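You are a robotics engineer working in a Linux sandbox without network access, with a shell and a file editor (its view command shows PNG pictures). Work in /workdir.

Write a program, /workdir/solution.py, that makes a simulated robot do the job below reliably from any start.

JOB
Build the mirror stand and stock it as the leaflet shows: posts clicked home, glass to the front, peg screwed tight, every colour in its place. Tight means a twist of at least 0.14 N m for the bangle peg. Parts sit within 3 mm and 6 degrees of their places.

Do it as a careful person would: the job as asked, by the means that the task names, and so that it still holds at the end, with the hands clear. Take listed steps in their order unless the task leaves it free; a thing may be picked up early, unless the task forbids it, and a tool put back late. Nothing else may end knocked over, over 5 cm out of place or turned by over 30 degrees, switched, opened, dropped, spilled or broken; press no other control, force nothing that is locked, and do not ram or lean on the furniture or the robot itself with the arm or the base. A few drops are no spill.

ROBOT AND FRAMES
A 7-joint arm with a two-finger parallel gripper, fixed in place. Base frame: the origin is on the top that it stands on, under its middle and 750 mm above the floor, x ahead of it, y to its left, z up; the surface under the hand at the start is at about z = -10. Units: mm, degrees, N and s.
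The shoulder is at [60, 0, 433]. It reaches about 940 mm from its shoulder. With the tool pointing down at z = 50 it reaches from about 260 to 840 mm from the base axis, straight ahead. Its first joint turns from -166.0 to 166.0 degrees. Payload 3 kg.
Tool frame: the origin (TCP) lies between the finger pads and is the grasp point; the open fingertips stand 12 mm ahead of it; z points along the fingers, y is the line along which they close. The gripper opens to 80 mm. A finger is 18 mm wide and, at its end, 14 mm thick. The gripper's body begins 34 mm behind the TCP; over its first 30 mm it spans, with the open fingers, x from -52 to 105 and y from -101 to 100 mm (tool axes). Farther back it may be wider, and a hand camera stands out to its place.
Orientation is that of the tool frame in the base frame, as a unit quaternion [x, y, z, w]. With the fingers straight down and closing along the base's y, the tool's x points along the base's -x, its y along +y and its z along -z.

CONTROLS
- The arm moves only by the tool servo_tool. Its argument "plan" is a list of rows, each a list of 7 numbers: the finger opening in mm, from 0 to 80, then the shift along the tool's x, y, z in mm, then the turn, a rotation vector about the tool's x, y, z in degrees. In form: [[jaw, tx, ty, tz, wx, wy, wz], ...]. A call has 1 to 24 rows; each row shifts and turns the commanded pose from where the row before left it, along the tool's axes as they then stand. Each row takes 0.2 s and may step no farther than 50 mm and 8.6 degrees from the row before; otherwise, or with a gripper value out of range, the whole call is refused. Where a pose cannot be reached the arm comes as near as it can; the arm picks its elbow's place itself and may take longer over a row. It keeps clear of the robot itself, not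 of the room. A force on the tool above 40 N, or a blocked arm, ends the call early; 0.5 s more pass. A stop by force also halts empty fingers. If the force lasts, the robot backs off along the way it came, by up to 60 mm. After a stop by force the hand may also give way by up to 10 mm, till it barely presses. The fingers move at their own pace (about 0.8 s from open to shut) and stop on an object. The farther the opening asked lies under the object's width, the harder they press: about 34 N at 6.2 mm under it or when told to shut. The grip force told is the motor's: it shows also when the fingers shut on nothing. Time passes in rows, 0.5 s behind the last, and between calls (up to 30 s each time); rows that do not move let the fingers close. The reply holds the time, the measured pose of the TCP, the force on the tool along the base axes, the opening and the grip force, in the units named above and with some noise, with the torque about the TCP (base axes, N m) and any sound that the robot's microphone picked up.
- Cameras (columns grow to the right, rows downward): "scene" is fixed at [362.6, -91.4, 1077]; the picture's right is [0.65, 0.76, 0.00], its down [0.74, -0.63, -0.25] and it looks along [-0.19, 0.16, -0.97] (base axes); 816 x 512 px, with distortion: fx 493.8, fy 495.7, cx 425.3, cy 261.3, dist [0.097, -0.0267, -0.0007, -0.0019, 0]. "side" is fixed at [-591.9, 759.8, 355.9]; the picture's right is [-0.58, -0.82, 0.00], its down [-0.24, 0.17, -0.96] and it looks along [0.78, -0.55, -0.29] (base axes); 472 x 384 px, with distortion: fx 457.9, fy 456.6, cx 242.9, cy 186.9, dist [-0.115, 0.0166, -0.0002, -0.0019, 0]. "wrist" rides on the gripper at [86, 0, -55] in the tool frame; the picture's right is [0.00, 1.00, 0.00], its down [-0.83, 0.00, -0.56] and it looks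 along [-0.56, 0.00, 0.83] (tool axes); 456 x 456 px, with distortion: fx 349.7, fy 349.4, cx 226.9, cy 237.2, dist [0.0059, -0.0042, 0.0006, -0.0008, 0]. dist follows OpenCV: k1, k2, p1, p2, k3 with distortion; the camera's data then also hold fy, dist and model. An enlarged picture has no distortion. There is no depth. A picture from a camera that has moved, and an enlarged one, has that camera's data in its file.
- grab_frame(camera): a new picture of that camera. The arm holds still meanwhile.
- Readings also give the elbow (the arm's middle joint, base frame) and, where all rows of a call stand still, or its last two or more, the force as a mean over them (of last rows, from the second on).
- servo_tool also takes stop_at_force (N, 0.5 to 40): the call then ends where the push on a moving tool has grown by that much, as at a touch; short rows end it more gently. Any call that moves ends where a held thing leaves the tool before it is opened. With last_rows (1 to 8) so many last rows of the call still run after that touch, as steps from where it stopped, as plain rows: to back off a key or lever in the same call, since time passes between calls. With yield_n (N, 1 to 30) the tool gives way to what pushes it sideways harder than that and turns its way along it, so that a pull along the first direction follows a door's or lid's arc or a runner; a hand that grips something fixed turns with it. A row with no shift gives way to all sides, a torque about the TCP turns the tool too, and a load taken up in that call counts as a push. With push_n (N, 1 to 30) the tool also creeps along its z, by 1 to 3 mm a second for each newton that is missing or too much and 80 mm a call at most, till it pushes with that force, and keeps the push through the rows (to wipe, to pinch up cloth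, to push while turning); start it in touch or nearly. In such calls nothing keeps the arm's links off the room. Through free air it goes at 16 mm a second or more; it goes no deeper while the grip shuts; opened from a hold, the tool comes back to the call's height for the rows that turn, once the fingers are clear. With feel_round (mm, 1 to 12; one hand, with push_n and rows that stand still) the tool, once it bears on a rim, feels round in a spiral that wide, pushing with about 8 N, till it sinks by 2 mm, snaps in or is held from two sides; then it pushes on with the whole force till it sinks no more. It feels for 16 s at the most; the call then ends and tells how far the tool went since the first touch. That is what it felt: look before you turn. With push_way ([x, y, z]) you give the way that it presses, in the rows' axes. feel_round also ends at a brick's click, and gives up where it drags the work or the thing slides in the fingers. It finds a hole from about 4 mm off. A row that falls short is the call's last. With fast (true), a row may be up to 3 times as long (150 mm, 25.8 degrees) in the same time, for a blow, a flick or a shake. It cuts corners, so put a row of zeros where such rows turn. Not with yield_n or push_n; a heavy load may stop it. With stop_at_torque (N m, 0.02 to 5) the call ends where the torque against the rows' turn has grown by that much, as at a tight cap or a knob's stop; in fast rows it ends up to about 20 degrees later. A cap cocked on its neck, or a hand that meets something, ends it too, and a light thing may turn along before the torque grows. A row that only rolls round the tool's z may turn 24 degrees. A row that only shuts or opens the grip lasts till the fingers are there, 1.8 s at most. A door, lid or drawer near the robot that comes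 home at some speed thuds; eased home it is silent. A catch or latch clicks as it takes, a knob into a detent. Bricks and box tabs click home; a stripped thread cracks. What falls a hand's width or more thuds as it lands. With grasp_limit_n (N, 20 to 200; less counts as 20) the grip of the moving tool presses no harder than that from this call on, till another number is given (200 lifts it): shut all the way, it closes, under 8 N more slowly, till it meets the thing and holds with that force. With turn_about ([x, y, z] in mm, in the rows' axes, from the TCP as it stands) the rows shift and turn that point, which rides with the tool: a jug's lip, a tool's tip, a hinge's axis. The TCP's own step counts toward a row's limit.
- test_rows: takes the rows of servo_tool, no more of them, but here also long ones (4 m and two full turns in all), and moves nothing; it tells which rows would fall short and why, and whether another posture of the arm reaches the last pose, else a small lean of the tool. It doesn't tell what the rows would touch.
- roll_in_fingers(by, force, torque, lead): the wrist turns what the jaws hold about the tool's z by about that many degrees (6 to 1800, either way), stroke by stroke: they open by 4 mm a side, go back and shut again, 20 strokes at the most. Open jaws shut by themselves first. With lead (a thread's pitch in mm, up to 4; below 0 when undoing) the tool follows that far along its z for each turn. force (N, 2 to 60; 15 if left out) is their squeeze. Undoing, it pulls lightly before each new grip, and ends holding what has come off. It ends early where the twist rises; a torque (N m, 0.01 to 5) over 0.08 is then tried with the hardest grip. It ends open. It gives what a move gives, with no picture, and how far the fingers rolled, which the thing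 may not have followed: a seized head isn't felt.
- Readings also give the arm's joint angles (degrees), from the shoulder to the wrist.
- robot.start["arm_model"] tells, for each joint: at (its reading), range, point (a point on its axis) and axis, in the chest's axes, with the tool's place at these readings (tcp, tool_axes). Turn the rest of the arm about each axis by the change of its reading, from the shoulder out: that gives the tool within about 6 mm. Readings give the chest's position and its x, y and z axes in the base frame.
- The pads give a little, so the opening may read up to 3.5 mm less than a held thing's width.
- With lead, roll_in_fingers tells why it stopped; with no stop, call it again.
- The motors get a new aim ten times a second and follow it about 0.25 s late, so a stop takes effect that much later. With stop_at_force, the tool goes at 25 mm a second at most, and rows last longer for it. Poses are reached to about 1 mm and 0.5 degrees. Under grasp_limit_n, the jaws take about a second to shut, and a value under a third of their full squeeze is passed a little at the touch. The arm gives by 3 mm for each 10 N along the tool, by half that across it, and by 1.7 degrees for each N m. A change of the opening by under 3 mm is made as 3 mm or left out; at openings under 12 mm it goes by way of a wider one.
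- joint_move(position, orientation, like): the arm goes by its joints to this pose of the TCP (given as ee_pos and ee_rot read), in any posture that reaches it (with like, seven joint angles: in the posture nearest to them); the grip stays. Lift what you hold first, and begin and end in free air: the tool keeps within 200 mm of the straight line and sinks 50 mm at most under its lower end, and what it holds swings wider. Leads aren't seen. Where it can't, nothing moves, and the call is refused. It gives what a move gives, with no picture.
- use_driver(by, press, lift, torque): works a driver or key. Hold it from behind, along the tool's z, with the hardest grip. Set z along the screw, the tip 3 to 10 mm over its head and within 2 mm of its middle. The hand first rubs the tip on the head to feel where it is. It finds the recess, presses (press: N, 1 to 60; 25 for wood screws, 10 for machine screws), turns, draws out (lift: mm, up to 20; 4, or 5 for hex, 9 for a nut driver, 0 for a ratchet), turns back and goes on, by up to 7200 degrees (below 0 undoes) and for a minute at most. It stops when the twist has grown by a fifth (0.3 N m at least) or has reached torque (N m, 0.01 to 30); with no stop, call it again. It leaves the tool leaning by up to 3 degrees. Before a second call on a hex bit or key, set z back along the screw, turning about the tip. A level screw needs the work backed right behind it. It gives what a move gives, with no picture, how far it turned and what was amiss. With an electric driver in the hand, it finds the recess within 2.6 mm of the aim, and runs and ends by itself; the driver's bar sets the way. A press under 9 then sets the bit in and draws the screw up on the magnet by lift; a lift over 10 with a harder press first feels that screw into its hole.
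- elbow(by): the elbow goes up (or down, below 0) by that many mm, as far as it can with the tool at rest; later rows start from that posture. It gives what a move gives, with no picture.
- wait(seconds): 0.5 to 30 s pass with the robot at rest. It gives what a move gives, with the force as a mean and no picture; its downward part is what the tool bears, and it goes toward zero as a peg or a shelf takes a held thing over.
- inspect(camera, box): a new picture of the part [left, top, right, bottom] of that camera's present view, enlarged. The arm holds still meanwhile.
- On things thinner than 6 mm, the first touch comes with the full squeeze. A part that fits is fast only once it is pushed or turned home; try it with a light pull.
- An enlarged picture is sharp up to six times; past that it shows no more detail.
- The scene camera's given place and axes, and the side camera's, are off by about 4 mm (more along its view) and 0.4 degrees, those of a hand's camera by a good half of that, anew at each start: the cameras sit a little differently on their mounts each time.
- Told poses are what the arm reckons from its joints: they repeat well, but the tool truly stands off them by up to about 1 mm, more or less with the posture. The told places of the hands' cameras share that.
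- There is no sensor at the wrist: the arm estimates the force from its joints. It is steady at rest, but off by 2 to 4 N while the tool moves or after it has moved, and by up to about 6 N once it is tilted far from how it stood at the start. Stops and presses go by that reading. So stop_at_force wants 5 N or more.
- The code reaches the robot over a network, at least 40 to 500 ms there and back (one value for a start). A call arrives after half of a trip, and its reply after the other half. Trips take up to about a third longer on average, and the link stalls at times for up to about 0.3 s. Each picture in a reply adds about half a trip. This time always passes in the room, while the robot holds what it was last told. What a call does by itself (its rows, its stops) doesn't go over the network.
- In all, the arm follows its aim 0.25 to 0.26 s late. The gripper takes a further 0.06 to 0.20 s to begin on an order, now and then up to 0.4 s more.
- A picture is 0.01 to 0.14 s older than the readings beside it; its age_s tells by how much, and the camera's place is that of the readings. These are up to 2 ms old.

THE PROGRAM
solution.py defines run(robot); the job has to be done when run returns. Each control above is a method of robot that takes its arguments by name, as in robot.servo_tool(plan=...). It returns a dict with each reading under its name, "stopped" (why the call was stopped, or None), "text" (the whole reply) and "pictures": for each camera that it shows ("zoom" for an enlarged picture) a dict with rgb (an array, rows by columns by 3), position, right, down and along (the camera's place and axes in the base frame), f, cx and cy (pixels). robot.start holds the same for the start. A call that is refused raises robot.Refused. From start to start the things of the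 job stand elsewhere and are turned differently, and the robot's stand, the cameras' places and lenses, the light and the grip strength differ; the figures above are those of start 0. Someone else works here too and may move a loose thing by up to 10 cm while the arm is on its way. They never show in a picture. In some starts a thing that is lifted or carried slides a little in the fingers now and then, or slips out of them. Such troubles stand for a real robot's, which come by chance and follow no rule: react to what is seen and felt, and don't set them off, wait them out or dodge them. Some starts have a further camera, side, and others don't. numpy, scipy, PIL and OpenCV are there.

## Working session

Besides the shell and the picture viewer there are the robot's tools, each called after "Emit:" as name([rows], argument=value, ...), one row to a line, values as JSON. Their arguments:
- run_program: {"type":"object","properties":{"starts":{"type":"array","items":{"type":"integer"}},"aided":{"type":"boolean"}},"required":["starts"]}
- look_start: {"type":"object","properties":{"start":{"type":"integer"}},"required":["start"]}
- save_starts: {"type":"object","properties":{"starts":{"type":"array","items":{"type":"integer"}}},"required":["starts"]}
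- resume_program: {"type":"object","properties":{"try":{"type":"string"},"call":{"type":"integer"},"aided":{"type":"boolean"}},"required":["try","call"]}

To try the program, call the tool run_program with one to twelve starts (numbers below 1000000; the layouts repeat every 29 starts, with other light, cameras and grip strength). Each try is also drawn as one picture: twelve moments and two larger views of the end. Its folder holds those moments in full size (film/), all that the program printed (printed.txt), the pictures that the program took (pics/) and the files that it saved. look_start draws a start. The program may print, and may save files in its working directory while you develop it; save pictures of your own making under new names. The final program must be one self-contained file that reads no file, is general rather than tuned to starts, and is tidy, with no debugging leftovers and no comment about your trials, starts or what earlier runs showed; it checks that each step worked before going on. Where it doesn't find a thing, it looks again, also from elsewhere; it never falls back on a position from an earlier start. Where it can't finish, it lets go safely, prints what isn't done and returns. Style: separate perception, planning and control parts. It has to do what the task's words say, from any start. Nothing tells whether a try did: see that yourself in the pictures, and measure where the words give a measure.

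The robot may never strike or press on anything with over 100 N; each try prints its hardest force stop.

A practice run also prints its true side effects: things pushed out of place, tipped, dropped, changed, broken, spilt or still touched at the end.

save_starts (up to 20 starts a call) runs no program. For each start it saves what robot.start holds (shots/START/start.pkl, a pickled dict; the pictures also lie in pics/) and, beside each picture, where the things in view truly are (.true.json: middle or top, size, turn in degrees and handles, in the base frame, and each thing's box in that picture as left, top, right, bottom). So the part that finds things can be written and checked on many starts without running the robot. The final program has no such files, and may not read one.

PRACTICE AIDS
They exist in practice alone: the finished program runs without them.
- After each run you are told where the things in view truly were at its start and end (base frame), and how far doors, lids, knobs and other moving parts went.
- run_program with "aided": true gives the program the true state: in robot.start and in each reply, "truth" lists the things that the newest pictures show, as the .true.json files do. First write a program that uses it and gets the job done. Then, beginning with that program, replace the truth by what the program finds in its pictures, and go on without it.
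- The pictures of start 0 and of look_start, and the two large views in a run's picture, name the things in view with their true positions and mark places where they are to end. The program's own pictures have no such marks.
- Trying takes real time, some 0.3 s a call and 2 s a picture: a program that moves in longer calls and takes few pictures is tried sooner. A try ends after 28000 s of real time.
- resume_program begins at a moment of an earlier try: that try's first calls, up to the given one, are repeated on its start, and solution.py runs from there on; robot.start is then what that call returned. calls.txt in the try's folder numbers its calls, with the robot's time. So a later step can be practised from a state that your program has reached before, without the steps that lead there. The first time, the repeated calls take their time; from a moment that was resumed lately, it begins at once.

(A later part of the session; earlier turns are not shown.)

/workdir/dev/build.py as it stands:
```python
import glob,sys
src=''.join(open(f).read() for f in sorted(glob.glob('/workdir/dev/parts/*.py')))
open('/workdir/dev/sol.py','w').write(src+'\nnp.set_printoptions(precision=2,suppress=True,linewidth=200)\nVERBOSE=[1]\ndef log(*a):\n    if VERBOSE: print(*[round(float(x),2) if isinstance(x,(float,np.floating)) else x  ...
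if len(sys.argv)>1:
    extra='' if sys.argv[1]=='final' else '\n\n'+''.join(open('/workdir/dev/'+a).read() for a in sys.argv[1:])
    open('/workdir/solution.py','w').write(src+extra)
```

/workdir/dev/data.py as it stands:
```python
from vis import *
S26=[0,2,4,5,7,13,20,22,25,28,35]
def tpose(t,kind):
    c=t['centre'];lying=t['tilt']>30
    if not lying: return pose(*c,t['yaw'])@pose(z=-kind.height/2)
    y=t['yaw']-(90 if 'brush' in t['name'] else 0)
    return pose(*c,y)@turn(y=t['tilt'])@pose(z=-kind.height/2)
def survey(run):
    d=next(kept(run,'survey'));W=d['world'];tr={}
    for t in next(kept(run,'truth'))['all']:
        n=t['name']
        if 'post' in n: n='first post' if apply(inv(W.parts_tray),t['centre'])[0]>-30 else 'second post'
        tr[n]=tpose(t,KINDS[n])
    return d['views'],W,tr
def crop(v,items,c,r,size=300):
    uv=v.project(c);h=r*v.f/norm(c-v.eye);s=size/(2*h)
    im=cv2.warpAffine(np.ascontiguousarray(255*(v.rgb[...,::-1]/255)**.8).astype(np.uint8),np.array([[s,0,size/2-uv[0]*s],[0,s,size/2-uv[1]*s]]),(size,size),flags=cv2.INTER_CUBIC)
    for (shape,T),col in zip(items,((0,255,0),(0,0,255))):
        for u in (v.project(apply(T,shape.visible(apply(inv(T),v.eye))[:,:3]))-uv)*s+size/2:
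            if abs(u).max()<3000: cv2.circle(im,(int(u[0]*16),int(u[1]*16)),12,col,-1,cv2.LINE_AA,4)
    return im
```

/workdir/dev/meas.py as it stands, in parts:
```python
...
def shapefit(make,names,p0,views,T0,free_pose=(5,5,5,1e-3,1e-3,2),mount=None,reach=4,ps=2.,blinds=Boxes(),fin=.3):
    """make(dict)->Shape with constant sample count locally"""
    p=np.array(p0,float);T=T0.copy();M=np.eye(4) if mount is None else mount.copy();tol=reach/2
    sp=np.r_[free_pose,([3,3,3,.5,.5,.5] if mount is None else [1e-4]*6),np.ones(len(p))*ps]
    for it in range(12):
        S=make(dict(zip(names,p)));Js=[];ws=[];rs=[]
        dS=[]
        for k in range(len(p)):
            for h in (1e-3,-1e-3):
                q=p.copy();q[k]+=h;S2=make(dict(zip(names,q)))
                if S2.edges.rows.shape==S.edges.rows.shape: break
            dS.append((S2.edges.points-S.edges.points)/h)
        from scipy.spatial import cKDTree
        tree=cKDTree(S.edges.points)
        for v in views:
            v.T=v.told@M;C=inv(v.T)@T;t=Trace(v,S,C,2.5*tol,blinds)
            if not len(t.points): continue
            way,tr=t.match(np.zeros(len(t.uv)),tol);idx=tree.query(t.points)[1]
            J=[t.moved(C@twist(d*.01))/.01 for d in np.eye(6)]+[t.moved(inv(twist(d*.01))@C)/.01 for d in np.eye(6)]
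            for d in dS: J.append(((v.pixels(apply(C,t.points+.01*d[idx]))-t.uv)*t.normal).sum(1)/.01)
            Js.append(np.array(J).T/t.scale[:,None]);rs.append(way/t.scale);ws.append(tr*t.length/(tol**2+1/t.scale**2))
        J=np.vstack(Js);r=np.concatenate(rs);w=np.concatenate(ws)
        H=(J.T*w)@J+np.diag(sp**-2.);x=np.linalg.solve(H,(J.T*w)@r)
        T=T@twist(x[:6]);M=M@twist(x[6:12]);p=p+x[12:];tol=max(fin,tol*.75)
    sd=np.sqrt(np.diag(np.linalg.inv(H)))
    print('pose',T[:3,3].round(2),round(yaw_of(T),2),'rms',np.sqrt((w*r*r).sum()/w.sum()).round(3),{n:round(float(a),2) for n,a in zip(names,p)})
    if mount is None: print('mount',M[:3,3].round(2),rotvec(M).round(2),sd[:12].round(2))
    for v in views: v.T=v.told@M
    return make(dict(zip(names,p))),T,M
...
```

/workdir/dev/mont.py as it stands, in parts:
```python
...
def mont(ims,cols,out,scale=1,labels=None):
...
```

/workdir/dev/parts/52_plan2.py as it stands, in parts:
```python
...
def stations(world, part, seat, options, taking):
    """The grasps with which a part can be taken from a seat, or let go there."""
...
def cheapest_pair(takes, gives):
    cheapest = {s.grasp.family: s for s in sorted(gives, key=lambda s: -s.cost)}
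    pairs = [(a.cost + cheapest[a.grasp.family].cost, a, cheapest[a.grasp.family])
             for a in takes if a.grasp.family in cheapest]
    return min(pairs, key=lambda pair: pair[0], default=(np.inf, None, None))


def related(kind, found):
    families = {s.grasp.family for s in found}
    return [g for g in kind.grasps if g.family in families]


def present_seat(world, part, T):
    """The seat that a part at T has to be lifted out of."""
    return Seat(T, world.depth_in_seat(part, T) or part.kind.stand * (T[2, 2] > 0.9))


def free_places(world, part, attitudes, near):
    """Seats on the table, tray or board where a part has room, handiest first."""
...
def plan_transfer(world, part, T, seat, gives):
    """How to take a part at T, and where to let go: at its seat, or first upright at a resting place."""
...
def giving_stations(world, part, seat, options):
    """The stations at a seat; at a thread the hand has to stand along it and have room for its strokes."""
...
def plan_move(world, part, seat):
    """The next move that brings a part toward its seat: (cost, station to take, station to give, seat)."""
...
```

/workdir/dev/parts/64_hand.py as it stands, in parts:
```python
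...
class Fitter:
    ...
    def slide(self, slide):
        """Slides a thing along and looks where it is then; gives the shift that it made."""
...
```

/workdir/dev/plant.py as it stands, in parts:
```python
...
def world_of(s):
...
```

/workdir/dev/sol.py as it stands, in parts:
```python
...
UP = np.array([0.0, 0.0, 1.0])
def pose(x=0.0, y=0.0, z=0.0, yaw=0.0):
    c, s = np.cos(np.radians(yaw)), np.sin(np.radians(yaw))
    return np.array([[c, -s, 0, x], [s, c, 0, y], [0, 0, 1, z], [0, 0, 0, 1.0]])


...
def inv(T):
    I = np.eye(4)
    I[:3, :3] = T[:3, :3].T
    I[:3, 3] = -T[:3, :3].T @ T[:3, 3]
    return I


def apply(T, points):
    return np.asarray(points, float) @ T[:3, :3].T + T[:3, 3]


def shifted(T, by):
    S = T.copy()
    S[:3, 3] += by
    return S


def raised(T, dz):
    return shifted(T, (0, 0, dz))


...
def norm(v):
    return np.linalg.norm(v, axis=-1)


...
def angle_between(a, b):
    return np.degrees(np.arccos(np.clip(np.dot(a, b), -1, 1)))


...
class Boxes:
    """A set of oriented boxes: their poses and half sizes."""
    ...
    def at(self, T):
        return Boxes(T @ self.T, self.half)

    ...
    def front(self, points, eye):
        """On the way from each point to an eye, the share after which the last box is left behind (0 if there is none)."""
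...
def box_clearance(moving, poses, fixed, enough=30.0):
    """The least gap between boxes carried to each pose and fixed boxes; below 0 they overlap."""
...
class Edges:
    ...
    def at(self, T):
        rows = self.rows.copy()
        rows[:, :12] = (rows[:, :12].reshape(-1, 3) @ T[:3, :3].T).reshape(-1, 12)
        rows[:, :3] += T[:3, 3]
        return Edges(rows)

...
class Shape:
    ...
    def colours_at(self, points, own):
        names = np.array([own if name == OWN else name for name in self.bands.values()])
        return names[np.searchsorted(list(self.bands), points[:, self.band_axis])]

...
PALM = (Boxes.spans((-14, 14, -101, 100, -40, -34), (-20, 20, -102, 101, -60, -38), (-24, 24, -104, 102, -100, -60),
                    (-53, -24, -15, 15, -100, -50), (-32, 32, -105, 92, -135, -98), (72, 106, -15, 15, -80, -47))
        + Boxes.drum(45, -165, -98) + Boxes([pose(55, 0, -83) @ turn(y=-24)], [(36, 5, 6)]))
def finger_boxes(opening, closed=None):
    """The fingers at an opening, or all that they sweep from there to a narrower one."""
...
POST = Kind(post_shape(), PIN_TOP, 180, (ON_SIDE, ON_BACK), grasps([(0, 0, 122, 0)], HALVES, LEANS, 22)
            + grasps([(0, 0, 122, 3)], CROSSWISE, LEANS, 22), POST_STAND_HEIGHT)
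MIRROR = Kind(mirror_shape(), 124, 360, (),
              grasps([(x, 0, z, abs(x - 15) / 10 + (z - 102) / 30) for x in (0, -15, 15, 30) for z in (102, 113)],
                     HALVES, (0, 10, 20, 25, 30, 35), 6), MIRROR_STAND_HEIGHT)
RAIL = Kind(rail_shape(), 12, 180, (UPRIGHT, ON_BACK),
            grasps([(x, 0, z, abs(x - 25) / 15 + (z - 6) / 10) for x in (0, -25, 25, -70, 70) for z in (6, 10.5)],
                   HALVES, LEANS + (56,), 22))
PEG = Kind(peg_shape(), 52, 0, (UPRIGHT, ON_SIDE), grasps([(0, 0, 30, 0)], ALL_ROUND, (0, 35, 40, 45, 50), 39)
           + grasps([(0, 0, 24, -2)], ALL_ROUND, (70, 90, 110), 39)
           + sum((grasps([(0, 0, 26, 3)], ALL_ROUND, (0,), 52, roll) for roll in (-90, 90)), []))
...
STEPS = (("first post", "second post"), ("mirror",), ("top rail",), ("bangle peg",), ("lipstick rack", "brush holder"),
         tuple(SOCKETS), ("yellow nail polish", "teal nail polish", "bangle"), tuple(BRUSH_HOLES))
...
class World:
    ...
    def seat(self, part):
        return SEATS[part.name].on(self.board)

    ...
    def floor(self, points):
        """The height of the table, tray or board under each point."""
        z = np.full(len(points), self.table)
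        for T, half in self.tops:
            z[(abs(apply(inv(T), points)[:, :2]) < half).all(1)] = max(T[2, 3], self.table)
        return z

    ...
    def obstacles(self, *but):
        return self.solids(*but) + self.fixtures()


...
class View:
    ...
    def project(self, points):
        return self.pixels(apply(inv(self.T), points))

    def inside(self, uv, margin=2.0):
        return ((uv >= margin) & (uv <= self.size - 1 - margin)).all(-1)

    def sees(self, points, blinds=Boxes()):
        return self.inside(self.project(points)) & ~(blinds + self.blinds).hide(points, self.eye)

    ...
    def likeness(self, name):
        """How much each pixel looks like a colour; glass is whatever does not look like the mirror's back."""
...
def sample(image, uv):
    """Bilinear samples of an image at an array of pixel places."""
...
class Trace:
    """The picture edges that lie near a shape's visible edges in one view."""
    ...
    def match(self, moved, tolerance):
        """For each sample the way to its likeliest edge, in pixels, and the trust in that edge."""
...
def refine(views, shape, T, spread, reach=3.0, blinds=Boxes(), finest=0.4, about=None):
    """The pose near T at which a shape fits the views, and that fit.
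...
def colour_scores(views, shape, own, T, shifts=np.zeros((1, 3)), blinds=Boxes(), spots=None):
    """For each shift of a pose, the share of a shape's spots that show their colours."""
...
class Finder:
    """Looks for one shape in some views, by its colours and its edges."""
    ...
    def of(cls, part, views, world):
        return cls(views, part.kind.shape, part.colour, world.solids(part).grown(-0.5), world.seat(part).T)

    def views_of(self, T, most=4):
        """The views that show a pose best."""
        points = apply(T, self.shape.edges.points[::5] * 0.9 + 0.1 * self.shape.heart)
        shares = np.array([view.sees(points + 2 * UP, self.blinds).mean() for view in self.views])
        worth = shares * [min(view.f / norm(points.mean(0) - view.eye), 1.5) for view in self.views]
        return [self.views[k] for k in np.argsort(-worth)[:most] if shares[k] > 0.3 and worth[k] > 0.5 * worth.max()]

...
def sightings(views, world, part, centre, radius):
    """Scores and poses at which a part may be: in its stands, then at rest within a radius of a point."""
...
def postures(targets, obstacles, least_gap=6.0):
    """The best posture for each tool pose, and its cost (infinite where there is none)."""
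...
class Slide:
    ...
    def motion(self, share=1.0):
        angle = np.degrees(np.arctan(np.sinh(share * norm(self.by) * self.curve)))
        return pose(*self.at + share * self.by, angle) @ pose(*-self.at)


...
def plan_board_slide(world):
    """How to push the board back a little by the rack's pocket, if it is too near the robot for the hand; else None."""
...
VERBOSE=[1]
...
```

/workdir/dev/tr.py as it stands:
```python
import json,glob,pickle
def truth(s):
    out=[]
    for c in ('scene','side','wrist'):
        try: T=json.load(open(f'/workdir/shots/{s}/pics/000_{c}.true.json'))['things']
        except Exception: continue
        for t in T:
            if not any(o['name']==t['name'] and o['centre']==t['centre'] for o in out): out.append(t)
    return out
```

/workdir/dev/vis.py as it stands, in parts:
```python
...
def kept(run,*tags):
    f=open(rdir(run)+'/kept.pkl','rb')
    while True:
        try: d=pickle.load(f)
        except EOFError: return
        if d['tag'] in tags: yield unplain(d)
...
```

```bash
cd /workdir/dev && python3 build.py; ls ../runs | tr '\n' ' '; du -sh ../runs; df -h /workdir | tail -1; cat f2.py | head -40
```

```text
003_start5 004_start22 005_start22 006_start2 007_start2 008_start0 009_start16 010_start16 011_start16 012_start16 013_start16 014_start16 015_start16 016_start16 017_start16 018_start16 019_start16 020_start16 021_start16 022_start16 023_start16 024_start16 025_start16 026_start0 026_start13 026_start2 026_start20 026_start22 026_start25 026_start28 026_start34 026_start35 026_start4 026_start5 026_start7 027_start1 027_start10 027_start12 027_start17 027_start2 027_start3 027_start7 027_start8 028_start1 029_start1 030_start0 030_start12 030_start13 030_start20 030_start35 030_start36 032_start0 032_start20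 032_start25 032_start28 032_start35 032_start36 032_start4 032_start42 033_start0 034_start0 035_start20 036_start20 037_start20 1.8G	../runs
/dev/vda        252G  3.5G   78G   5% /
from data import *
import sys
ims=[]
for a in sys.argv[1:]:
    s,n=a.split(':');V,W,tr=survey(s if '.' in s else f'26.{s}');p=next(p for k,p in W.parts.items() if k==n or (n!='bangle' and k.startswith(n)))
    sc,T=locate(V,W,p,tr[p.name][:3,3],100);print(a,sc,T[:3,3]-tr[p.name][:3,3],rotvec(T@inv(tr[p.name])),tr[p.name][2,3]-W.table)
    vs=Finder(V,p.kind.shape).views_of(T)
    ims+=[crop(v,[(p.kind.shape,T),(p.kind.shape,tr[p.name])],apply(T,p.kind.middle),1.3*norm(p.kind.shape.edges.points-p.kind.middle).max(),340) for v in (vs*4)[:4]]
mont(ims,4,'/tmp/a.png')
```

```bash
cd /workdir/dev && cat data.py f1.py; sed -n '/def front/,/def hide/p' parts/10_geom.py
```

```text
from vis import *
S26=[0,2,4,5,7,13,20,22,25,28,35]
def tpose(t,kind):
    c=t['centre'];lying=t['tilt']>30
    if not lying: return pose(*c,t['yaw'])@pose(z=-kind.height/2)
    y=t['yaw']-(90 if 'brush' in t['name'] else 0)
    return pose(*c,y)@turn(y=t['tilt'])@pose(z=-kind.height/2)
def survey(run):
    d=next(kept(run,'survey'));W=d['world'];tr={}
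    for t in next(kept(run,'truth'))['all']:
        n=t['name']
        if 'post' in n: n='first post' if apply(inv(W.parts_tray),t['centre'])[0]>-30 else 'second post'
        tr[n]=tpose(t,KINDS[n])
    return d['views'],W,tr
def crop(v,items,c,r,size=300):
    uv=v.project(c);h=r*v.f/norm(c-v.eye);s=size/(2*h)
    im=cv2.warpAffine(np.ascontiguousarray(255*(v.rgb[...,::-1]/255)**.8).astype(np.uint8),np.array([[s,0,size/2-uv[0]*s],[0,s,size/2-uv[1]*s]]),(size,size),flags=cv2.INTER_CUBIC)
    for (shape,T),col in zip(items,((0,255,0),(0,0,255))):
        for u in (v.project(apply(T,shape.visible(apply(inv(T),v.eye))[:,:3]))-uv)*s+size/2:
            if abs(u).max()<3000: cv2.circle(im,(int(u[0]*16),int(u[1]*16)),12,col,-1,cv2.LINE_AA,4)
    return im
from data import *
import sys,time
for s in sys.argv[1:]:
    V,W,tr=survey(s if '.' in s else f'26.{s}');t0=time.time()
    sc,W.leaflet=locate_leaflet(V[:8],W);L=inv(W.board)@W.leaflet
    o=f'== {s} leaflet {sc:.2f} {L[:2,3]} {yaw_of(L):.1f}'
    sc,W.stock_tray=locate_tray(V[8:11],STOCK_TRAY,W.stock_tray);o+=f' stock {sc:.2f} {apply(inv(W.stock_tray),tr["white blusher brush"][:3,3])[:2]} {yaw_of(inv(W.stock_tray)@tr["white blusher brush"]):.1f}'
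    sc,W.parts_tray=locate_tray(V[11:],PARTS_TRAY,W.parts_tray);print(o,f'parts {sc:.2f} {apply(inv(W.parts_tray),tr["mirror"][:3,3])[:2]} {yaw_of(inv(W.parts_tray)@tr["mirror"]):.1f} {time.time()-t0:.0f}s')
    o=''
        t0=time.time()
        tray=W.parts_tray if p.kind in (POST,MIRROR,RAIL,PEG) else W.stock_tray
        sc,T=locate(V,W,p,tray[:3,3],330)
        if sc>.25: p.T=T
        if T is None: o+=f' {n[:9]} NONE |';continue
        d=norm(apply(T,p.kind.middle)-apply(tr[n],p.kind.middle));a=p.kind.misfit(T,tr[n])[1]
        if n=='bangle': o+=str((inv(tr[n])@T)[:2,3])
        if tr[n][2,2]<.5: a=min(a,180-a)
        o+=f' {n[:3]+n.split()[-1][:2]} {sc:.2f}'+(f' !!{d:.1f}mm {a:.0f}d' if d>2 or a>3 else '')+(f' {time.time()-t0:.0f}s' if time.time()-t0>3 else '')+' |'
    print(o,flush=True)
    def front(self, points, eye):
        """On the way from each point to an eye, the share after which the last box is left behind (0 if there is none)."""
        p = self.local(points)
        d = self.local(eye[None]) - p
        d = np.where(abs(d) < 1e-9, 1e-9, d)
        a, b = (-self.half[:, None] - p) / d, (self.half[:, None] - p) / d
        enter, leave = np.minimum(a, b).max(2), np.maximum(a, b).min(2)
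        return np.where((enter < leave) & (enter < 1), leave, 0).max(0, initial=0)

    def hide(self, points, eye):
```

```bash
cd /workdir/dev && cat > f3.py <<'EOF'
from data import *
import sys,time,os
VERBOSE.clear()
_s=Finder.settle
REC=[]
def settle(self,views,T,spread):
    s,T=_s(self,views,T,spread);REC.append((s,T));return s,T
Finder.settle=settle
for r in sys.argv[1:]:
    try: V,W,tr=survey(r)
    except StopIteration: continue
    out=[]
    if r.startswith('26'):
        W.parts_tray=tr['mirror']@pose(0,-95);S=tr['white blusher brush']@pose(20,-90);S[2,3]=W.parts_tray[2,3]=W.table+6;W.stock_tray=S;W.leaflet=None
    for n,p in W.parts.items():
        REC.clear();t0=time.time()
        tray=W.parts_tray if p.kind in (POST,MIRROR,RAIL,PEG) else W.stock_tray
        if n=='second post': continue
        list(sightings(V,W,p,tray[:3,3],330))
        out.append((n,time.time()-t0,list(REC)))
    pickle.dump(out,open(f'/tmp/f3_{r}.pkl','wb'))
EOF
export OMP_NUM_THREADS=1 OPENBLAS_NUM_THREADS=1
L=$(ls ../runs | grep -E "^0(26|27|30|32)" | sed 's/^0//; s/_start/./'); echo $L > /tmp/surveys; (echo $L | xargs -n 4 -P 2 python3 f3.py) 2>&1 | tail -5; ls /tmp/f3_* | wc -l
```

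```text
Still running in the background as job /tmp/bash_jobs.1000/6f61fc8abfb6 (pid 11786).
```

```bash
cd /workdir/dev && ls /tmp/f3_* | wc -l; cat > d9.py <<'EOF'
from data import *
import sys
ims=[]
def best(V,c):
    return max([v for v in V if v.inside(v.project(c),60)],key=lambda v:-v.T[2,2]-norm(v.project(c)-v.size/2)/v.size[0]*.6)
for r in ('32.36','32.4','32.20','32.25'):
    V,W,tr=survey(r);c=apply(tr['black powder brush'],(0,0,61));ims.append(crop(best(V,c),[],c,150,400))
V=list(kept('32.36','search'))[-1]['views'];c=np.array([594,172,3.]);ims+=[crop(v,[],c,150,400) for v in V[:2]]
mont(ims,3,'/tmp/a.png')
EOF
python3 d9.py
```

```text
31
```

View /tmp/a.png

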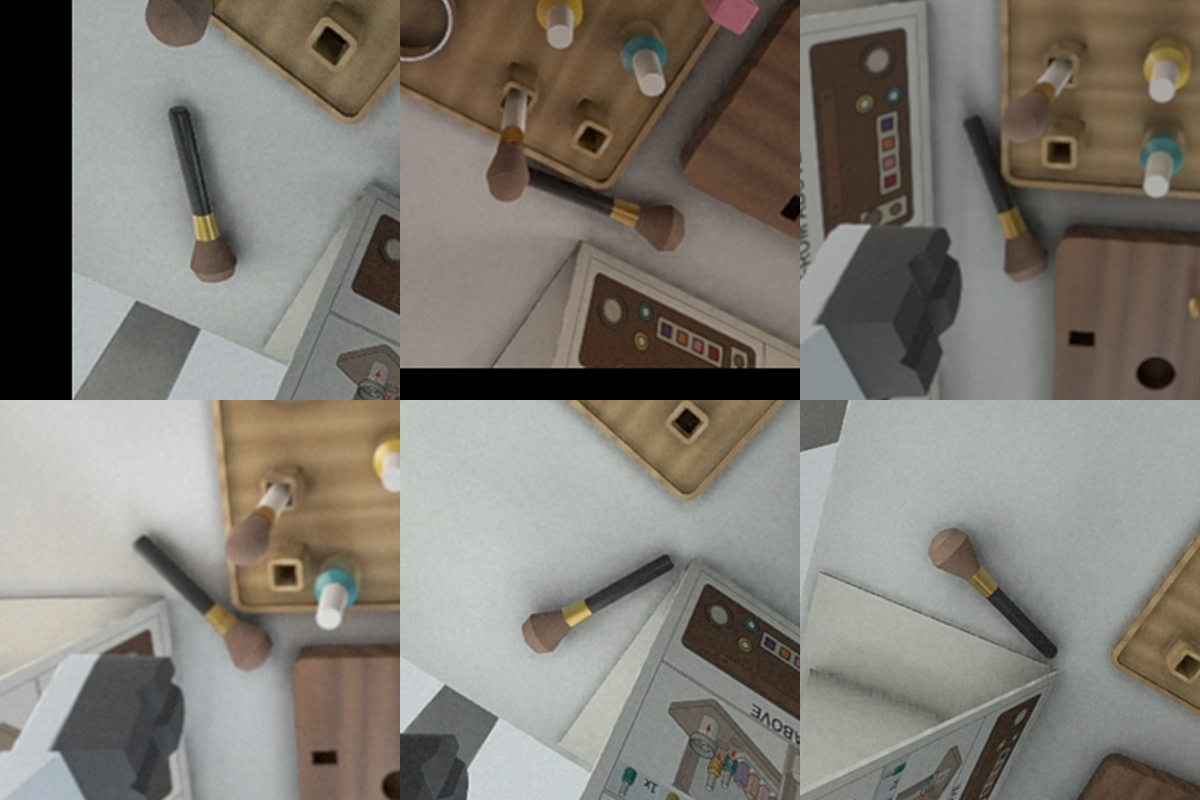

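```bash
cd /workdir/dev && cat > d10.py <<'EOF'
from plant import *
for s in sys.argv[1:]:
    W=world_of(s);p=W.parts['black powder brush'];o=[]
    def test(tag):
        t=stations(W,p,present_seat(W,p,p.T),p.kind.grasps,True);o.append(f"{tag}:{len(t)}"+(f"/{min(x.cost for x in t):.1f}" if t else ''))
    test('start');sl=plan_board_slide(W)
    if sl: W.slide(sl.T,sl.motion());test('B')
    for st in STEPS:
        for n in st:
            if n!=p.name: q=W.parts[n];q.T=W.seat(q).T;q.placed=True
        test(n[-4:])
    print(s,*o,flush=True)
EOF
python3 d10.py 4 33 20 25 7 36 19 28
```

```text
4 start:0 B:0 post:0 rror:0 rail:0  peg:0 lder:0 tick:0 ngle:0 rush:0
33 start:0 B:0 post:0 rror:0 rail:0  peg:0 lder:0 tick:0 ngle:0 rush:0
20 start:0 B:0 post:0 rror:0 rail:0  peg:0 lder:0 tick:0 ngle:0 rush:0
25 start:0 B:0 post:0 rror:0 rail:0  peg:0 lder:0 tick:0 ngle:0 rush:0
7 start:9/1.5 B:9/1.5 post:9/1.5 rror:9/1.5 rail:9/1.5  peg:9/1.5 lder:9/1.5 tick:9/1.5 ngle:9/1.5 rush:9/1.5
36 start:11/1.1 B:11/1.1 post:11/1.1 rror:11/1.1 rail:11/1.1  peg:11/1.1 lder:11/1.1 tick:11/1.1 ngle:11/1.1 rush:11/1.1
19 start:0 B:0 post:0 rror:0 rail:0  peg:0 lder:0 tick:0 ngle:0 rush:0
28 start:0 B:0 post:0 rror:0 rail:0  peg:0 lder:0 tick:0 ngle:0 rush:0
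```

```bash
cd /workdir/dev && cat > d11.py <<'EOF'
from plant import *
W=[d for d in kept('32.36','mark') if d['n']==769][0]['world'];p=W.parts['black powder brush']
U=world_of(36)
print(p.T[:3,2:].T,U.parts[p.name].T[:3,2:].T,W.leaflet[:3,3],U.leaflet[:3,3],W.table,U.table)
t=stations(W,p,present_seat(W,p,p.T),p.kind.grasps,True);print([(round(x.cost,1),x.grasp.lean.round(),x.grasp.T[2,3].round()) for x in t])
g=giving_stations(W,p,W.seat(p),p.kind.grasps);print(len(g),{(x.grasp.lean.round(),x.grasp.T[2,3].round()) for x in g})
t0=time.time();print(plan_move(W,p,W.seat(p))[0],time.time()-t0)
lying = shifted(p.T, -p.middle);lying = raised(lying, -p.kind.shape.edges.at(lying).points[:, 2].min())
F=free_places(W,p,[pose(yaw=a) @ lying for a in range(0, 360, 60)],p.T);print(len(F))
for rest in F[:24]:
    print(rest.T[:3,3],rest.T[:2,2],cheapest_pair(t, stations(W,p, rest, related(p.kind, t), False))[0],plan_transfer(W,p,rest.T,None,g)[0][0])
EOF
python3 d11.py | sed 's/np.float64//g'
```

```text
[[  0.25   0.97   0.06]
 [619.89  83.15  -2.45]] [[  0.22   0.97   0.09]
 [620.22  83.3   -2.36]] [370.82 301.5   -8.24] [369.76 299.52  -9.  ] -8.235315520141636 -9.0
[]
64 {((90.0), (59.0)), ((45.0), (52.0)), ((90.0), (52.0)), ((90.0), (80.0)), ((60.0), (112.0)), ((90.0), (73.0)), ((0.0), (114.0)), ((90.0), (66.0)), ((90.0), (111.0))}
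inf 1.215980052947998
62
[ 400.67 -221.37    1.1 ] [-0.86  0.51] inf 1.7250528845630977
[ 348.29 -128.83    1.1 ] [-0.01 -1.  ] inf 1.7705963598658694
[ -7.94 417.35   7.1 ] [-0.01  1.  ] inf 1.7253492789649953
[ 331.26 -149.39    1.1 ] [-0.86  0.51] inf 2.474525383014572
[-137.57  375.1     1.11] [-0.01 -1.  ] inf 6.507251426591525
[326.64 -14.93   1.1 ] [-0.86  0.51] inf inf
[-191.01  344.85    1.11] [ 0.86 -0.51] inf 11.847205408973684
[-154.6   354.54    1.11] [-0.86  0.51] inf 1.8831233555479046
[ -3.37 365.57   1.11] [-0.01 -1.  ] inf 13.374418033305098
[ 283.5  -191.29    1.1 ] [-0.01 -1.  ] inf 1.8561623701651064
[ 294.86 -159.07    1.1 ] [ 0.86 -0.51] inf 1.8711053368746011
[ 277.83 -179.63    1.1 ] [0.01 1.  ] inf 2.5046784034624037
[-84.67 343.94   1.11] [-0.87 -0.49] inf inf
[ 49.53 334.42   1.11] [-0.87 -0.49] inf inf
[-154.08  415.93    1.11] [-0.87 -0.49] inf 5.040318204729916
[-56.81 335.33   1.11] [ 0.86 -0.51] inf inf
[ 267.   -150.46    1.1 ] [-0.87 -0.49] inf 6.53505515964341
[-191.53  283.46    1.11] [0.87 0.49] inf 4.1318982030637565
[ 66.03 293.59   1.11] [-0.01 -1.  ] inf inf
[278.88 -56.84   1.1 ] [-0.01 -1.  ] inf 2.5226792538391303
[-149.46  281.47    1.11] [-0.87 -0.49] inf inf
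[-68.16 303.11   1.11] [-0.01 -1.  ] inf inf
[261.85 -77.4    1.1 ] [-0.86  0.51] inf inf
[-121.6   272.87    1.11] [ 0.86 -0.51] inf inf
```

```bash
cd /workdir/dev && cat > d11.py <<'EOF'
from plant import *
W=[d for d in kept('32.36','mark') if d['n']==769][0]['world']
for W in (W,world_of(36)):
    p=W.parts['black powder brush'];O=W.obstacles(p)
    G=[g for g in p.kind.grasps if (p.T@g.T)[2,2]<.15 and abs((p.T@g.T)[2,1])<.4]
    T=np.array([p.T@g.T for g in G]);a=box_clearance(PALM,T,O);b=[box_clearance(finger_boxes(g.width+8,g.width),t,O)[0] for g,t in zip(G,T)];q,c=postures(T,O)
    for g,t,x,y,z in zip(G,T,a,b,c):
        if x>-6 and y>-2: print(round(g.lean),round(g.T[2,3]),t[2,1].round(2),round(x,1),round(y,1),round(z,1),end=' | ')
    print()
EOF
python3 d11.py; ls /tmp/f3_* | wc -l
```

```text
90 38 -0.01 10.9 -1.6 0.0 | 90 38 0.01 10.9 -1.6 1.1 | 90 45 -0.01 4.8 -1.2 0.0 | 90 45 0.01 4.8 -1.2 1.3 | 90 52 -0.01 -1.2 -0.8 0.1 | 90 52 0.01 -1.2 -0.8 1.7 | 90 59 -0.01 -5.6 -0.4 0.0 | 90 66 0.01 -5.5 0.0 2.3 | 90 73 0.01 -5.5 0.4 2.6 | 90 80 0.01 -5.5 0.8 3.0 | 110 69 -0.01 -1.5 -1.2 0.1 | 110 69 0.01 -1.5 -1.2 0.2 | 130 68 0.01 10.0 -1.4 0.2 | 
90 111 0.26 -5.1 -1.4 0.4 | 90 17 0.0 30.0 -1.4 0.0 | 90 17 0.0 30.0 -1.4 0.1 | 90 24 0.0 30.0 -0.8 0.0 | 90 24 0.0 30.0 -0.8 0.2 | 90 31 0.0 30.0 -0.2 0.0 | 90 31 0.0 30.0 -0.2 0.2 | 90 38 0.0 29.3 0.4 0.0 | 90 38 0.0 29.3 0.4 0.5 | 90 45 0.0 23.4 1.0 0.0 | 90 45 0.0 23.4 1.0 0.7 | 90 52 0.0 17.5 1.6 0.0 | 90 52 0.0 17.5 1.6 0.6 | 90 59 0.0 11.6 2.2 0.0 | 90 59 0.0 11.6 2.2 0.8 | 90 66 0.0 5.6 2.9 0.1 | 90 66 0.0 5.6 2.9 1.0 | 90 73 0.0 -0.3 3.5 0.0 | 90 73 0.0 -0.3 3.5 1.4 | 90 80 0.26 6.7 -1.9 0.1 | 90 80 -0.26 6.7 -1.9 1.9 | 110 39 0.0 0.6 -0.8 0.2 | 110 39 0.0 27.7 -0.8 0.2 | 130 38 0.0 -0.8 -0.8 2.1 | 110 69 0.0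 13.3 1.8 0.1 | 110 69 0.0 17.5 1.8 0.1 | 130 68 0.0 12.7 1.8 1.9 | 
31
```

```bash
cd /workdir/dev && cat /tmp/bash_jobs.1000/6f61fc8abfb6/stdout; pgrep -f f3.py; cat > f4.py <<'EOF'
from data import *
import sys,os
VERBOSE.clear()
def feats(V,W,p,T):
    F=Finder.of(p,V,W);views=F.views_of(T) or V;sh=p.kind.shape
    _,fit=refine(views,sh,T,[1e-3]*6,1.6,Boxes(),.8)
    # groups by direction
    dirs=[];
    for t in fit.traces:
        rows=sh.edges.rows;k=((t.points[:,None]-rows[None,:,:3])**2).sum(2).argmin(1) if len(t.points) else np.zeros(0,int)
        dirs.append(abs(rows[k,3:6]))
    d=np.concatenate(dirs);w=np.concatenate([t.weight for t in fit.traces]);P=np.concatenate([t.points for t in fit.traces])
    g=d.argmax(1) if not p.kind.round else (d[:,2]>.5)*2
    eg=[(fit.trust[g==a]@w[g==a]+.7)/(w[g==a].sum()+1) for a in range(3)]
    bands={}
    for view in views if len(sh.spots) else ():
        eye=apply(inv(T),view.eye);fr=sh.spots+(eye-sh.spots)*sh.boxes.front(sh.spots,eye)[:,None]
        names=sh.colours_at(fr,p.colour);fr=apply(T,fr);uv=view.project(fr);ok=view.sees(fr)
        for n in set(names): bands.setdefault(n,[]).extend(sample(view.likeness(n),uv[(names==n)])[ok[names==n]])
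    return fit.score,eg,{n:np.mean(v) for n,v in bands.items() if len(v)},colour_scores(views,sh,p.colour,T)[0],len(views)
for r in sys.argv[1:]:
    if not os.path.exists(f'/tmp/f3_{r}.pkl'): continue
    V,W,tr=survey(r);rows=[]
    for n,dt,rec in pickle.load(open(f'/tmp/f3_{r}.pkl','rb')):
        p=W.parts[n]
        for k,(s,T) in enumerate(rec):
            ts=[tr[n]]+([tr['second post']] if 'post' in n else [])
            d=min(norm(apply(T,p.kind.middle)-apply(t,p.kind.middle)) for t in ts);a=angle_between(T[:3,2],tr[n][:3,2])
            if tr[n][2,2]<.5: a=min(a,180-a)
            if s>.3 or (d<3 and a<6): rows.append((r,n,k,s,d,a,T,dt,*feats(V,W,p,T)))
    pickle.dump(rows,open(f'/tmp/f4_{r}.pkl','wb'))
EOF
export OMP_NUM_THREADS=1 OPENBLAS_NUM_THREADS=1; cat /tmp/surveys | xargs -n 4 -P 2 python3 f4.py 2>&1 | tail -5
```

```text
32
```

```bash
cd /workdir/dev && cat > f5.py <<'EOF'
import pickle,glob,numpy as np
np.set_printoptions(precision=2,suppress=True,linewidth=200)
R=sum((pickle.load(open(f,'rb')) for f in glob.glob('/tmp/f4_*.pkl')),[])
runs={r[0] for r in R}
for n in dict.fromkeys(r[1] for r in R):
    T=[max(c,key=lambda r:r[3]) for u in runs if (c:=[r for r in R if r[0]==u and r[1]==n and r[4]<3 and r[5]<6])]
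    F=[r for r in R if r[1]==n and (r[4]>8 or r[5]>20) and r[3]>.42]
    def q(L,f,ps): return np.percentile([f(r) for r in L],ps).round(2) if L else '-'
    fs=dict(s=lambda r:r[3],ming=lambda r:min(r[9]),minb=lambda r:min(r[10].values(),default=1),col=lambda r:r[11])
    print(n[:14],len(T),'/',len(runs),'t%.0f'%np.mean([r[7] for r in T]),'TRUE',*[f'{k}{q(T,f,[0,10,50])}' for k,f in fs.items()])
    if F: print('      FALSE',len(F),'lying',sum(r[6][2,2]<.5 for r in F),*[f'{k}{q(F,f,[50,90,100])}' for k,f in fs.items()])
EOF
python3 f5.py
```

```text
first post 32 / 32 t14 TRUE s[0.65 0.7  0.75] ming[0.6  0.67 0.72] minb[0.03 0.53 0.84] col[0.66 0.72 0.86]
      FALSE 189 lying 189 s[0.47 0.61 0.7 ] ming[0.41 0.51 0.58] minb[0.9  0.99 1.  ] col[0.87 0.95 0.96]
mirror 32 / 32 t0 TRUE s[0.52 0.6  0.66] ming[0.41 0.51 0.6 ] minb[0.5  0.84 0.94] col[0.48 0.86 0.92]
top rail 30 / 32 t13 TRUE s[0.7  0.71 0.75] ming[0.46 0.51 0.66] minb[0.75 0.78 0.95] col[0.72 0.75 0.9 ]
      FALSE 136 lying 84 s[0.46 0.54 0.64] ming[0.37 0.48 0.59] minb[0.87 0.96 0.99] col[0.83 0.92 0.95]
bangle peg 32 / 32 t3 TRUE s[0.74 0.82 0.87] ming[0.7 0.7 0.7] minb[0.78 0.88 0.96] col[0.74 0.84 0.91]
      FALSE 97 lying 77 s[0.46 0.5  0.58] ming[0.44 0.48 0.56] minb[0.85 0.95 0.98] col[0.82 0.91 0.93]
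brush holder 32 / 32 t5 TRUE s[0.65 0.68 0.78] ming[0.6  0.63 0.74] minb[0.8  0.93 0.96] col[0.76 0.88 0.92]
      FALSE 337 lying 210 s[0.49 0.62 0.7 ] ming[0.42 0.5  0.59] minb[0.79 0.9  0.99] col[0.75 0.85 0.93]
lipstick rack 32 / 32 t5 TRUE s[0.74 0.78 0.84] ming[0.62 0.66 0.79] minb[0.53 0.66 0.95] col[0.5  0.63 0.9 ]
      FALSE 147 lying 65 s[0.51 0.65 0.79] ming[0.38 0.47 0.71] minb[0.76 0.91 0.96] col[0.72 0.85 0.91]
red lipstick 32 / 32 t2 TRUE s[0.61 0.66 0.72] ming[0.49 0.61 0.69] minb[0.23 0.45 0.78] col[0.69 0.69 0.77]
      FALSE 6 lying 2 s[0.46 0.46 0.47] ming[0.42 0.47 0.5 ] minb[0.19 0.4  0.41] col[0.48 0.51 0.52]
pink lipstick 32 / 32 t2 TRUE s[0.68 0.71 0.77] ming[0.63 0.64 0.74] minb[0.12 0.48 0.77] col[0.54 0.71 0.83]
      FALSE 4 lying 0 s[0.45 0.46 0.46] ming[0.36 0.39 0.4 ] minb[0.5  0.57 0.6 ] col[0.52 0.6  0.63]
orange lipstic 32 / 32 t2 TRUE s[0.24 0.46 0.74] ming[0.58 0.68 0.72] minb[0.01 0.04 0.74] col[0.18 0.33 0.73]
      FALSE 6 lying 2 s[0.45 0.47 0.48] ming[0.35 0.45 0.46] minb[0.51 0.56 0.58] col[0.49 0.57 0.62]
purple lipstic 32 / 32 t2 TRUE s[0.62 0.68 0.74] ming[0.54 0.63 0.72] minb[0.05 0.38 0.71] col[0.57 0.63 0.73]
      FALSE 6 lying 0 s[0.46 0.48 0.49] ming[0.36 0.37 0.37] minb[0.29 0.43 0.52] col[0.47 0.53 0.55]
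teal nail poli 32 / 32 t2 TRUE s[0.66 0.72 0.77] ming[0.65 0.7  0.7 ] minb[0.64 0.71 0.83] col[0.7  0.75 0.83]
      FALSE 15 lying 13 s[0.44 0.45 0.46] ming[0.43 0.45 0.46] minb[0.13 0.49 0.56] col[0.47 0.54 0.58]
yellow nail po 32 / 32 t2 TRUE s[0.65 0.72 0.76] ming[0.62 0.7  0.7 ] minb[0.36 0.47 0.61] col[0.5  0.57 0.68]
      FALSE 4 lying 4 s[0.43 0.44 0.45] ming[0.4  0.49 0.52] minb[0.01 0.14 0.18] col[0.43 0.46 0.46]
bangle 32 / 32 t1 TRUE s[0.66 0.68 0.75] ming[0.66 0.68 0.7 ] minb[1. 1. 1.] col[0.7 0.7 0.7]
      FALSE 174 lying 0 s[0.46 0.51 0.53] ming[0.47 0.51 0.53] minb[1. 1. 1.] col[0.7 0.7 0.7]
black powder b 27 / 32 t11 TRUE s[0.64 0.68 0.76] ming[0.62 0.64 0.7 ] minb[0.   0.02 0.39] col[0.6  0.81 0.91]
      FALSE 75 lying 48 s[0.47 0.57 0.68] ming[0.45 0.54 0.65] minb[0.19 0.37 0.58] col[0.65 0.79 0.83]
white blusher  32 / 32 t11 TRUE s[0.55 0.63 0.67] ming[0.46 0.61 0.66] minb[0.05 0.36 0.75] col[0.86 0.89 0.92]
      FALSE 131 lying 126 s[0.53 0.69 0.72] ming[0.51 0.67 0.7 ] minb[0.   0.14 0.27] col[0.66 0.84 0.87]
```

```bash
cd /workdir/dev && python3 - <<'EOF'
s=open('f4.py').read()
s=s.replace("    return fit.score,eg,","""    ch=[]
    for v in views:
        t=Trace(v,sh,inv(v.T)@T,6,Boxes())
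        if len(t.points): ch.append((sum(t.match(a*t.scale,.8)[1] for a in (-3.5,3.5))/2@t.weight,t.weight.sum()))
    ch=np.sum(ch,0);ax=np.ptp(sh.edges.points,axis=0).argmax();lo,hi=sh.edges.points[:,ax].min(),sh.edges.points[:,ax].max()
    g=np.clip((P[:,ax]-lo)/(hi-lo)*3,0,2.9).astype(int);sec=[(fit.trust[g==a]@w[g==a]+.7)/(w[g==a].sum()+1) for a in range(3)]
    low=apply(T,sh.edges.points);sunk=(low[:,2]-W.floor(low)).min();up=min(angle_between(T[2,:3],s*A[2,:3]) if not p.kind.round else abs(angle_between(T[:3,2],UP)-angle_between(A[:3,2],UP)) for A in p.kind.attitudes+[pose()] for s in (1,-1))
    extra=dict(ch=ch[0]/ch[1],sec=min(sec),sunk=sunk,up=up,share=fit.share,heart=np.mean(bands.get(sh.colours_at(sh.heart[None],p.colour)[0],[0]) or [0]) if len(sh.spots) else 1)
    return fit.score,eg,""").replace(",len(views)\n",",len(views),extra\n")
open('f4.py','w').write(s)
s=open('f5.py').read()
s=s.replace("fs=dict(s=lambda r:r[3],ming=lambda r:min(r[9]),minb=lambda r:min(r[10].values(),default=1),col=lambda r:r[11])","fs={k:(lambda r,k=k:abs(r[13][k])) for k in ('ch','sec','sunk','up','heart')}")
s=s.replace("[0,10,50]","[0,50,100]").replace("[50,90,100]","[10,50,90]").replace("r[3]>.42","r[3]>.5")
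open('f6.py','w').write(s)
EOF
export OMP_NUM_THREADS=1 OPENBLAS_NUM_THREADS=1; cat /tmp/surveys | xargs -n 4 -P 2 python3 f4.py 2>&1 | tail -5; python3 f6.py | sed 's/  */ /g'
```

```text
first post 32 / 32 t14 TRUE ch[0.3 0.36 0.42] sec[0.59 0.72 0.78] sunk[0.01 0.27 0.53] up[0.03 0.26 0.41] heart[0.7 0.91 0.99]
 FALSE 69 lying 69 ch[0.27 0.32 0.39] sec[0.41 0.49 0.57] sunk[0.99 3.03 7.21] up[ 1.84 5.05 11.03] heart[0.77 0.92 1. ]
mirror 32 / 32 t0 TRUE ch[0.15 0.22 0.26] sec[0.44 0.6 0.75] sunk[0.3 0.82 1.48] up[0.07 0.29 1.97] heart[0.5 0.99 1. ]
top rail 30 / 32 t13 TRUE ch[0.23 0.27 0.34] sec[0.64 0.72 0.84] sunk[0.8 5.6 7.55] up[0.02 2.26 5.39] heart[0.75 0.95 1. ]
 FALSE 39 lying 22 ch[0.24 0.34 0.41] sec[0.42 0.5 0.56] sunk[0.41 4.1 7.82] up[0.04 3.85 9.38] heart[0.78 0.89 0.97]
bangle peg 32 / 32 t3 TRUE ch[0.19 0.28 0.38] sec[0.69 0.81 0.91] sunk[0. 0.26 1.8 ] up[0. 0.01 2.61] heart[0.78 0.96 1. ]
 FALSE 13 lying 12 ch[0.27 0.3 0.38] sec[0.4 0.47 0.48] sunk[0.16 2.22 4.45] up[0.19 2.57 4.9 ] heart[0.51 0.85 0.96]
brush holder 32 / 32 t5 TRUE ch[0.15 0.19 0.3 ] sec[0.62 0.76 0.85] sunk[0.01 0.17 0.97] up[0.01 0.04 0.08] heart[0.8 0.96 1. ]
 FALSE 143 lying 122 ch[0.28 0.36 0.41] sec[0.42 0.51 0.59] sunk[0.21 3.79 9.27] up[0.06 3.55 6.11] heart[0.6 0.8 0.9]
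lipstick rack 32 / 32 t5 TRUE ch[0.14 0.22 0.28] sec[0.73 0.82 0.89] sunk[0.03 0.26 6.19] up[0. 0.02 0.06] heart[0.53 0.95 1. ]
 FALSE 82 lying 21 ch[0.18 0.23 0.29] sec[0.29 0.37 0.6 ] sunk[0.18 0.73 6.95] up[0.01 0.04 4.12] heart[0.53 0.82 0.94]
red lipstick 32 / 32 t2 TRUE ch[0.27 0.32 0.38] sec[0.47 0.65 0.75] sunk[0. 0.23 0.55] up[0. 0.03 0.07] heart[0.71 0.8 0.89]
pink lipstick 32 / 32 t2 TRUE ch[0.2 0.25 0.38] sec[0.5 0.66 0.75] sunk[0. 0.14 0.56] up[0. 0.02 0.06] heart[0.59 0.87 0.97]
orange lipstic 32 / 32 t2 TRUE ch[0.22 0.31 0.39] sec[0.57 0.66 0.75] sunk[0.02 0.2 6.31] up[0. 0.03 1.51] heart[0.19 0.74 0.91]
purple lipstic 32 / 32 t2 TRUE ch[0.22 0.29 0.37] sec[0.51 0.62 0.77] sunk[0. 0.13 0.66] up[0.01 0.03 0.06] heart[0.6 0.76 0.9 ]
teal nail poli 32 / 32 t2 TRUE ch[0.22 0.27 0.32] sec[0.49 0.64 0.79] sunk[0.11 0.51 0.8 ] up[0.01 0.02 0.04] heart[0.67 0.87 0.93]
yellow nail po 32 / 32 t2 TRUE ch[0.24 0.29 0.36] sec[0.52 0.66 0.8 ] sunk[0.13 0.4 0.74] up[0. 0.02 0.03] heart[0.36 0.61 0.74]
bangle 32 / 32 t1 TRUE ch[0.5 0.56 0.61] sec[0.63 0.72 0.82] sunk[15.19 15.58 16.46] up[0. 0.03 0.05] heart[1. 1. 1.]
 FALSE 28 lying 0 ch[0.41 0.43 0.47] sec[0.42 0.46 0.48] sunk[13.24 15.88 16.79] up[0. 2.16 5.07] heart[1. 1. 1.]
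black powder b 27 / 32 t11 TRUE ch[0.22 0.3 0.48] sec[0.49 0.67 0.79] sunk[0.28 1.95 4.36] up[0.11 0.86 8.36] heart[0.62 0.97 0.99]
 FALSE 21 lying 19 ch[0.35 0.41 0.44] sec[0.45 0.48 0.54] sunk[0.53 2.44 4.94] up[0.42 1.27 5.13] heart[0.52 0.64 0.85]
white blusher 32 / 32 t11 TRUE ch[0.25 0.3 0.39] sec[0.47 0.57 0.67] sunk[0.33 0.65 1.02] up[0.02 0.77 1.89] heart[0.94 0.98 0.99]
 FALSE 80 lying 80 ch[0.27 0.36 0.45] sec[0.46 0.55 0.63] sunk[0.75 3.43 7.41] up[0.92 3.47 5.78] heart[0.54 0.95 0.99]
```

```bash
cd /workdir/dev && cat > f7.py <<'EOF'
import pickle,glob,numpy as np
from scipy import optimize
np.set_printoptions(precision=2,suppress=True,linewidth=200)
R=sum((pickle.load(open(f,'rb')) for f in glob.glob('/tmp/f4_*.pkl')),[])
runs={r[0] for r in R};names=list(dict.fromkeys(r[1] for r in R))
T=[max(c,key=lambda r:r[3]) for n in names for u in runs if (c:=[r for r in R if r[0]==u and r[1]==n and r[4]<4 and r[5]<8])]
F=[r for r in R if (r[4]>12 or r[5]>25) and r[3]>.4]
ramp=lambda v,a,b:np.clip((v-a)/(b-a),0,1)
def X(r): return [1,r[8],min(r[9]),r[13]['sec'],r[13]['ch']-.27*(r[1]=='bangle'),r[11],min(r[13]['up'],5)/10,ramp(min([v for k,v in r[10].items() if k!='gold'],default=1),0,.4),ramp(r[10].get('gold',1),0,.2)]
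A=np.array([X(r) for r in T]);B=np.array([X(r) for r in F])
w=optimize.minimize(lambda w:np.logaddexp(0,-A@w).mean()+np.logaddexp(0,B@w).mean()+1e-5*(w[1:]**2).sum(),np.zeros(A.shape[1])).x
print(w/w[1:4].sum(),(A@w<0).sum(),len(A),(B@w>0).sum(),len(B))
for n in names[-2:]:
  for L in (T,F): print(n[:5],{k:np.percentile([r[10][k] for r in L if r[1]==n and k in r[10] and r[3]>.5],[0,10,50,90]).round(2).tolist() for k in ('gold','bristle',n[:5])})
def sc(r): return (r[8]+min(r[9])+r[13]['sec'])/3
for n in names: print(n[:8],np.percentile([sc(r) for r in T if r[1]==n],[0,10,50]),np.sort([0,0,0]+[sc(r)*ramp(r[11],.05,.45) for r in F if r[1]==n and r[6][2,2]>.5])[-3:],np.sort([0,0,0]+[sc(r)*ramp(r[11],.05,.45) for r in F if r[1]==n and r[6][2,2]<.5])[-3:])
for r in T:
    if r[3]<.5: print(r[:2],round(r[3],2),{k:round(float(v),2) for k,v in r[10].items()})
EOF
python3 f7.py | sed 's/np.str_//g'
```

```text
[-0.66  0.33  0.38  0.29 -0.19  0.16 -0.26  0.07 -0.01] 6 474 11 1593
black {'gold': [0.01, 0.08, 0.23, 0.5], 'bristle': [0.62, 0.84, 0.97, 0.99], 'black': [0.0, 0.04, 0.87, 1.0]}
black {'gold': [0.0, 0.0, 0.0, 0.0], 'bristle': [0.43, 0.52, 0.64, 0.8], 'black': [0.0, 0.07, 0.31, 0.41]}
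white {'gold': [0.05, 0.36, 0.94, 1.0], 'bristle': [0.94, 0.96, 0.98, 0.99], 'white': [0.55, 0.6, 0.76, 0.89]}
white {'gold': [0.0, 0.0, 0.21, 0.37], 'bristle': [0.45, 0.54, 0.95, 0.99], 'white': [0.0, 0.0, 0.08, 0.27]}
first po [0.62 0.67 0.73] [0 0 0] [0.61 0.63 0.64]
mirror [0.48 0.55 0.62] [0 0 0] [0 0 0]
top rail [0.62 0.64 0.7 ] [0.43 0.43 0.44] [0.58 0.59 0.59]
bangle p [0.71 0.75 0.79] [0.45 0.46 0.47] [0.51 0.53 0.54]
brush ho [0.62 0.66 0.76] [0.5  0.51 0.51] [0.61 0.62 0.64]
lipstick [0.73 0.76 0.82] [0.51 0.52 0.52] [0.68 0.72 0.75]
red lips [0.56 0.62 0.68] [0.   0.36 0.39] [0.38 0.4  0.42]
pink lip [0.62 0.65 0.73] [0.   0.   0.39] [0 0 0]
orange l [0.6  0.66 0.71] [0.   0.35 0.35] [0.   0.38 0.39]
purple l [0.59 0.64 0.69] [0 0 0] [0 0 0]
teal nai [0.62 0.65 0.7 ] [0 0 0] [0.42 0.43 0.45]
yellow n [0.62 0.66 0.71] [0 0 0] [0.39 0.4  0.42]
bangle [0.65 0.67 0.72] [0.5  0.51 0.51] [0 0 0]
black po [0.59 0.63 0.7 ] [0.46 0.48 0.5 ] [0.58 0.59 0.6 ]
white bl [0.49 0.59 0.63] [0.39 0.43 0.44] [0.68 0.68 0.68]
('32.36', 'orange lipstick') 0.25 {('orange'): 0.19, ('gold'): 0.14}
('30.12', 'orange lipstick') 0.44 {('gold'): 0.5, ('orange'): 0.31}
('27.7', 'orange lipstick') 0.29 {('gold'): 0.03, ('orange'): 0.22}
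('30.36', 'orange lipstick') 0.24 {('gold'): 0.15, ('orange'): 0.19}
```

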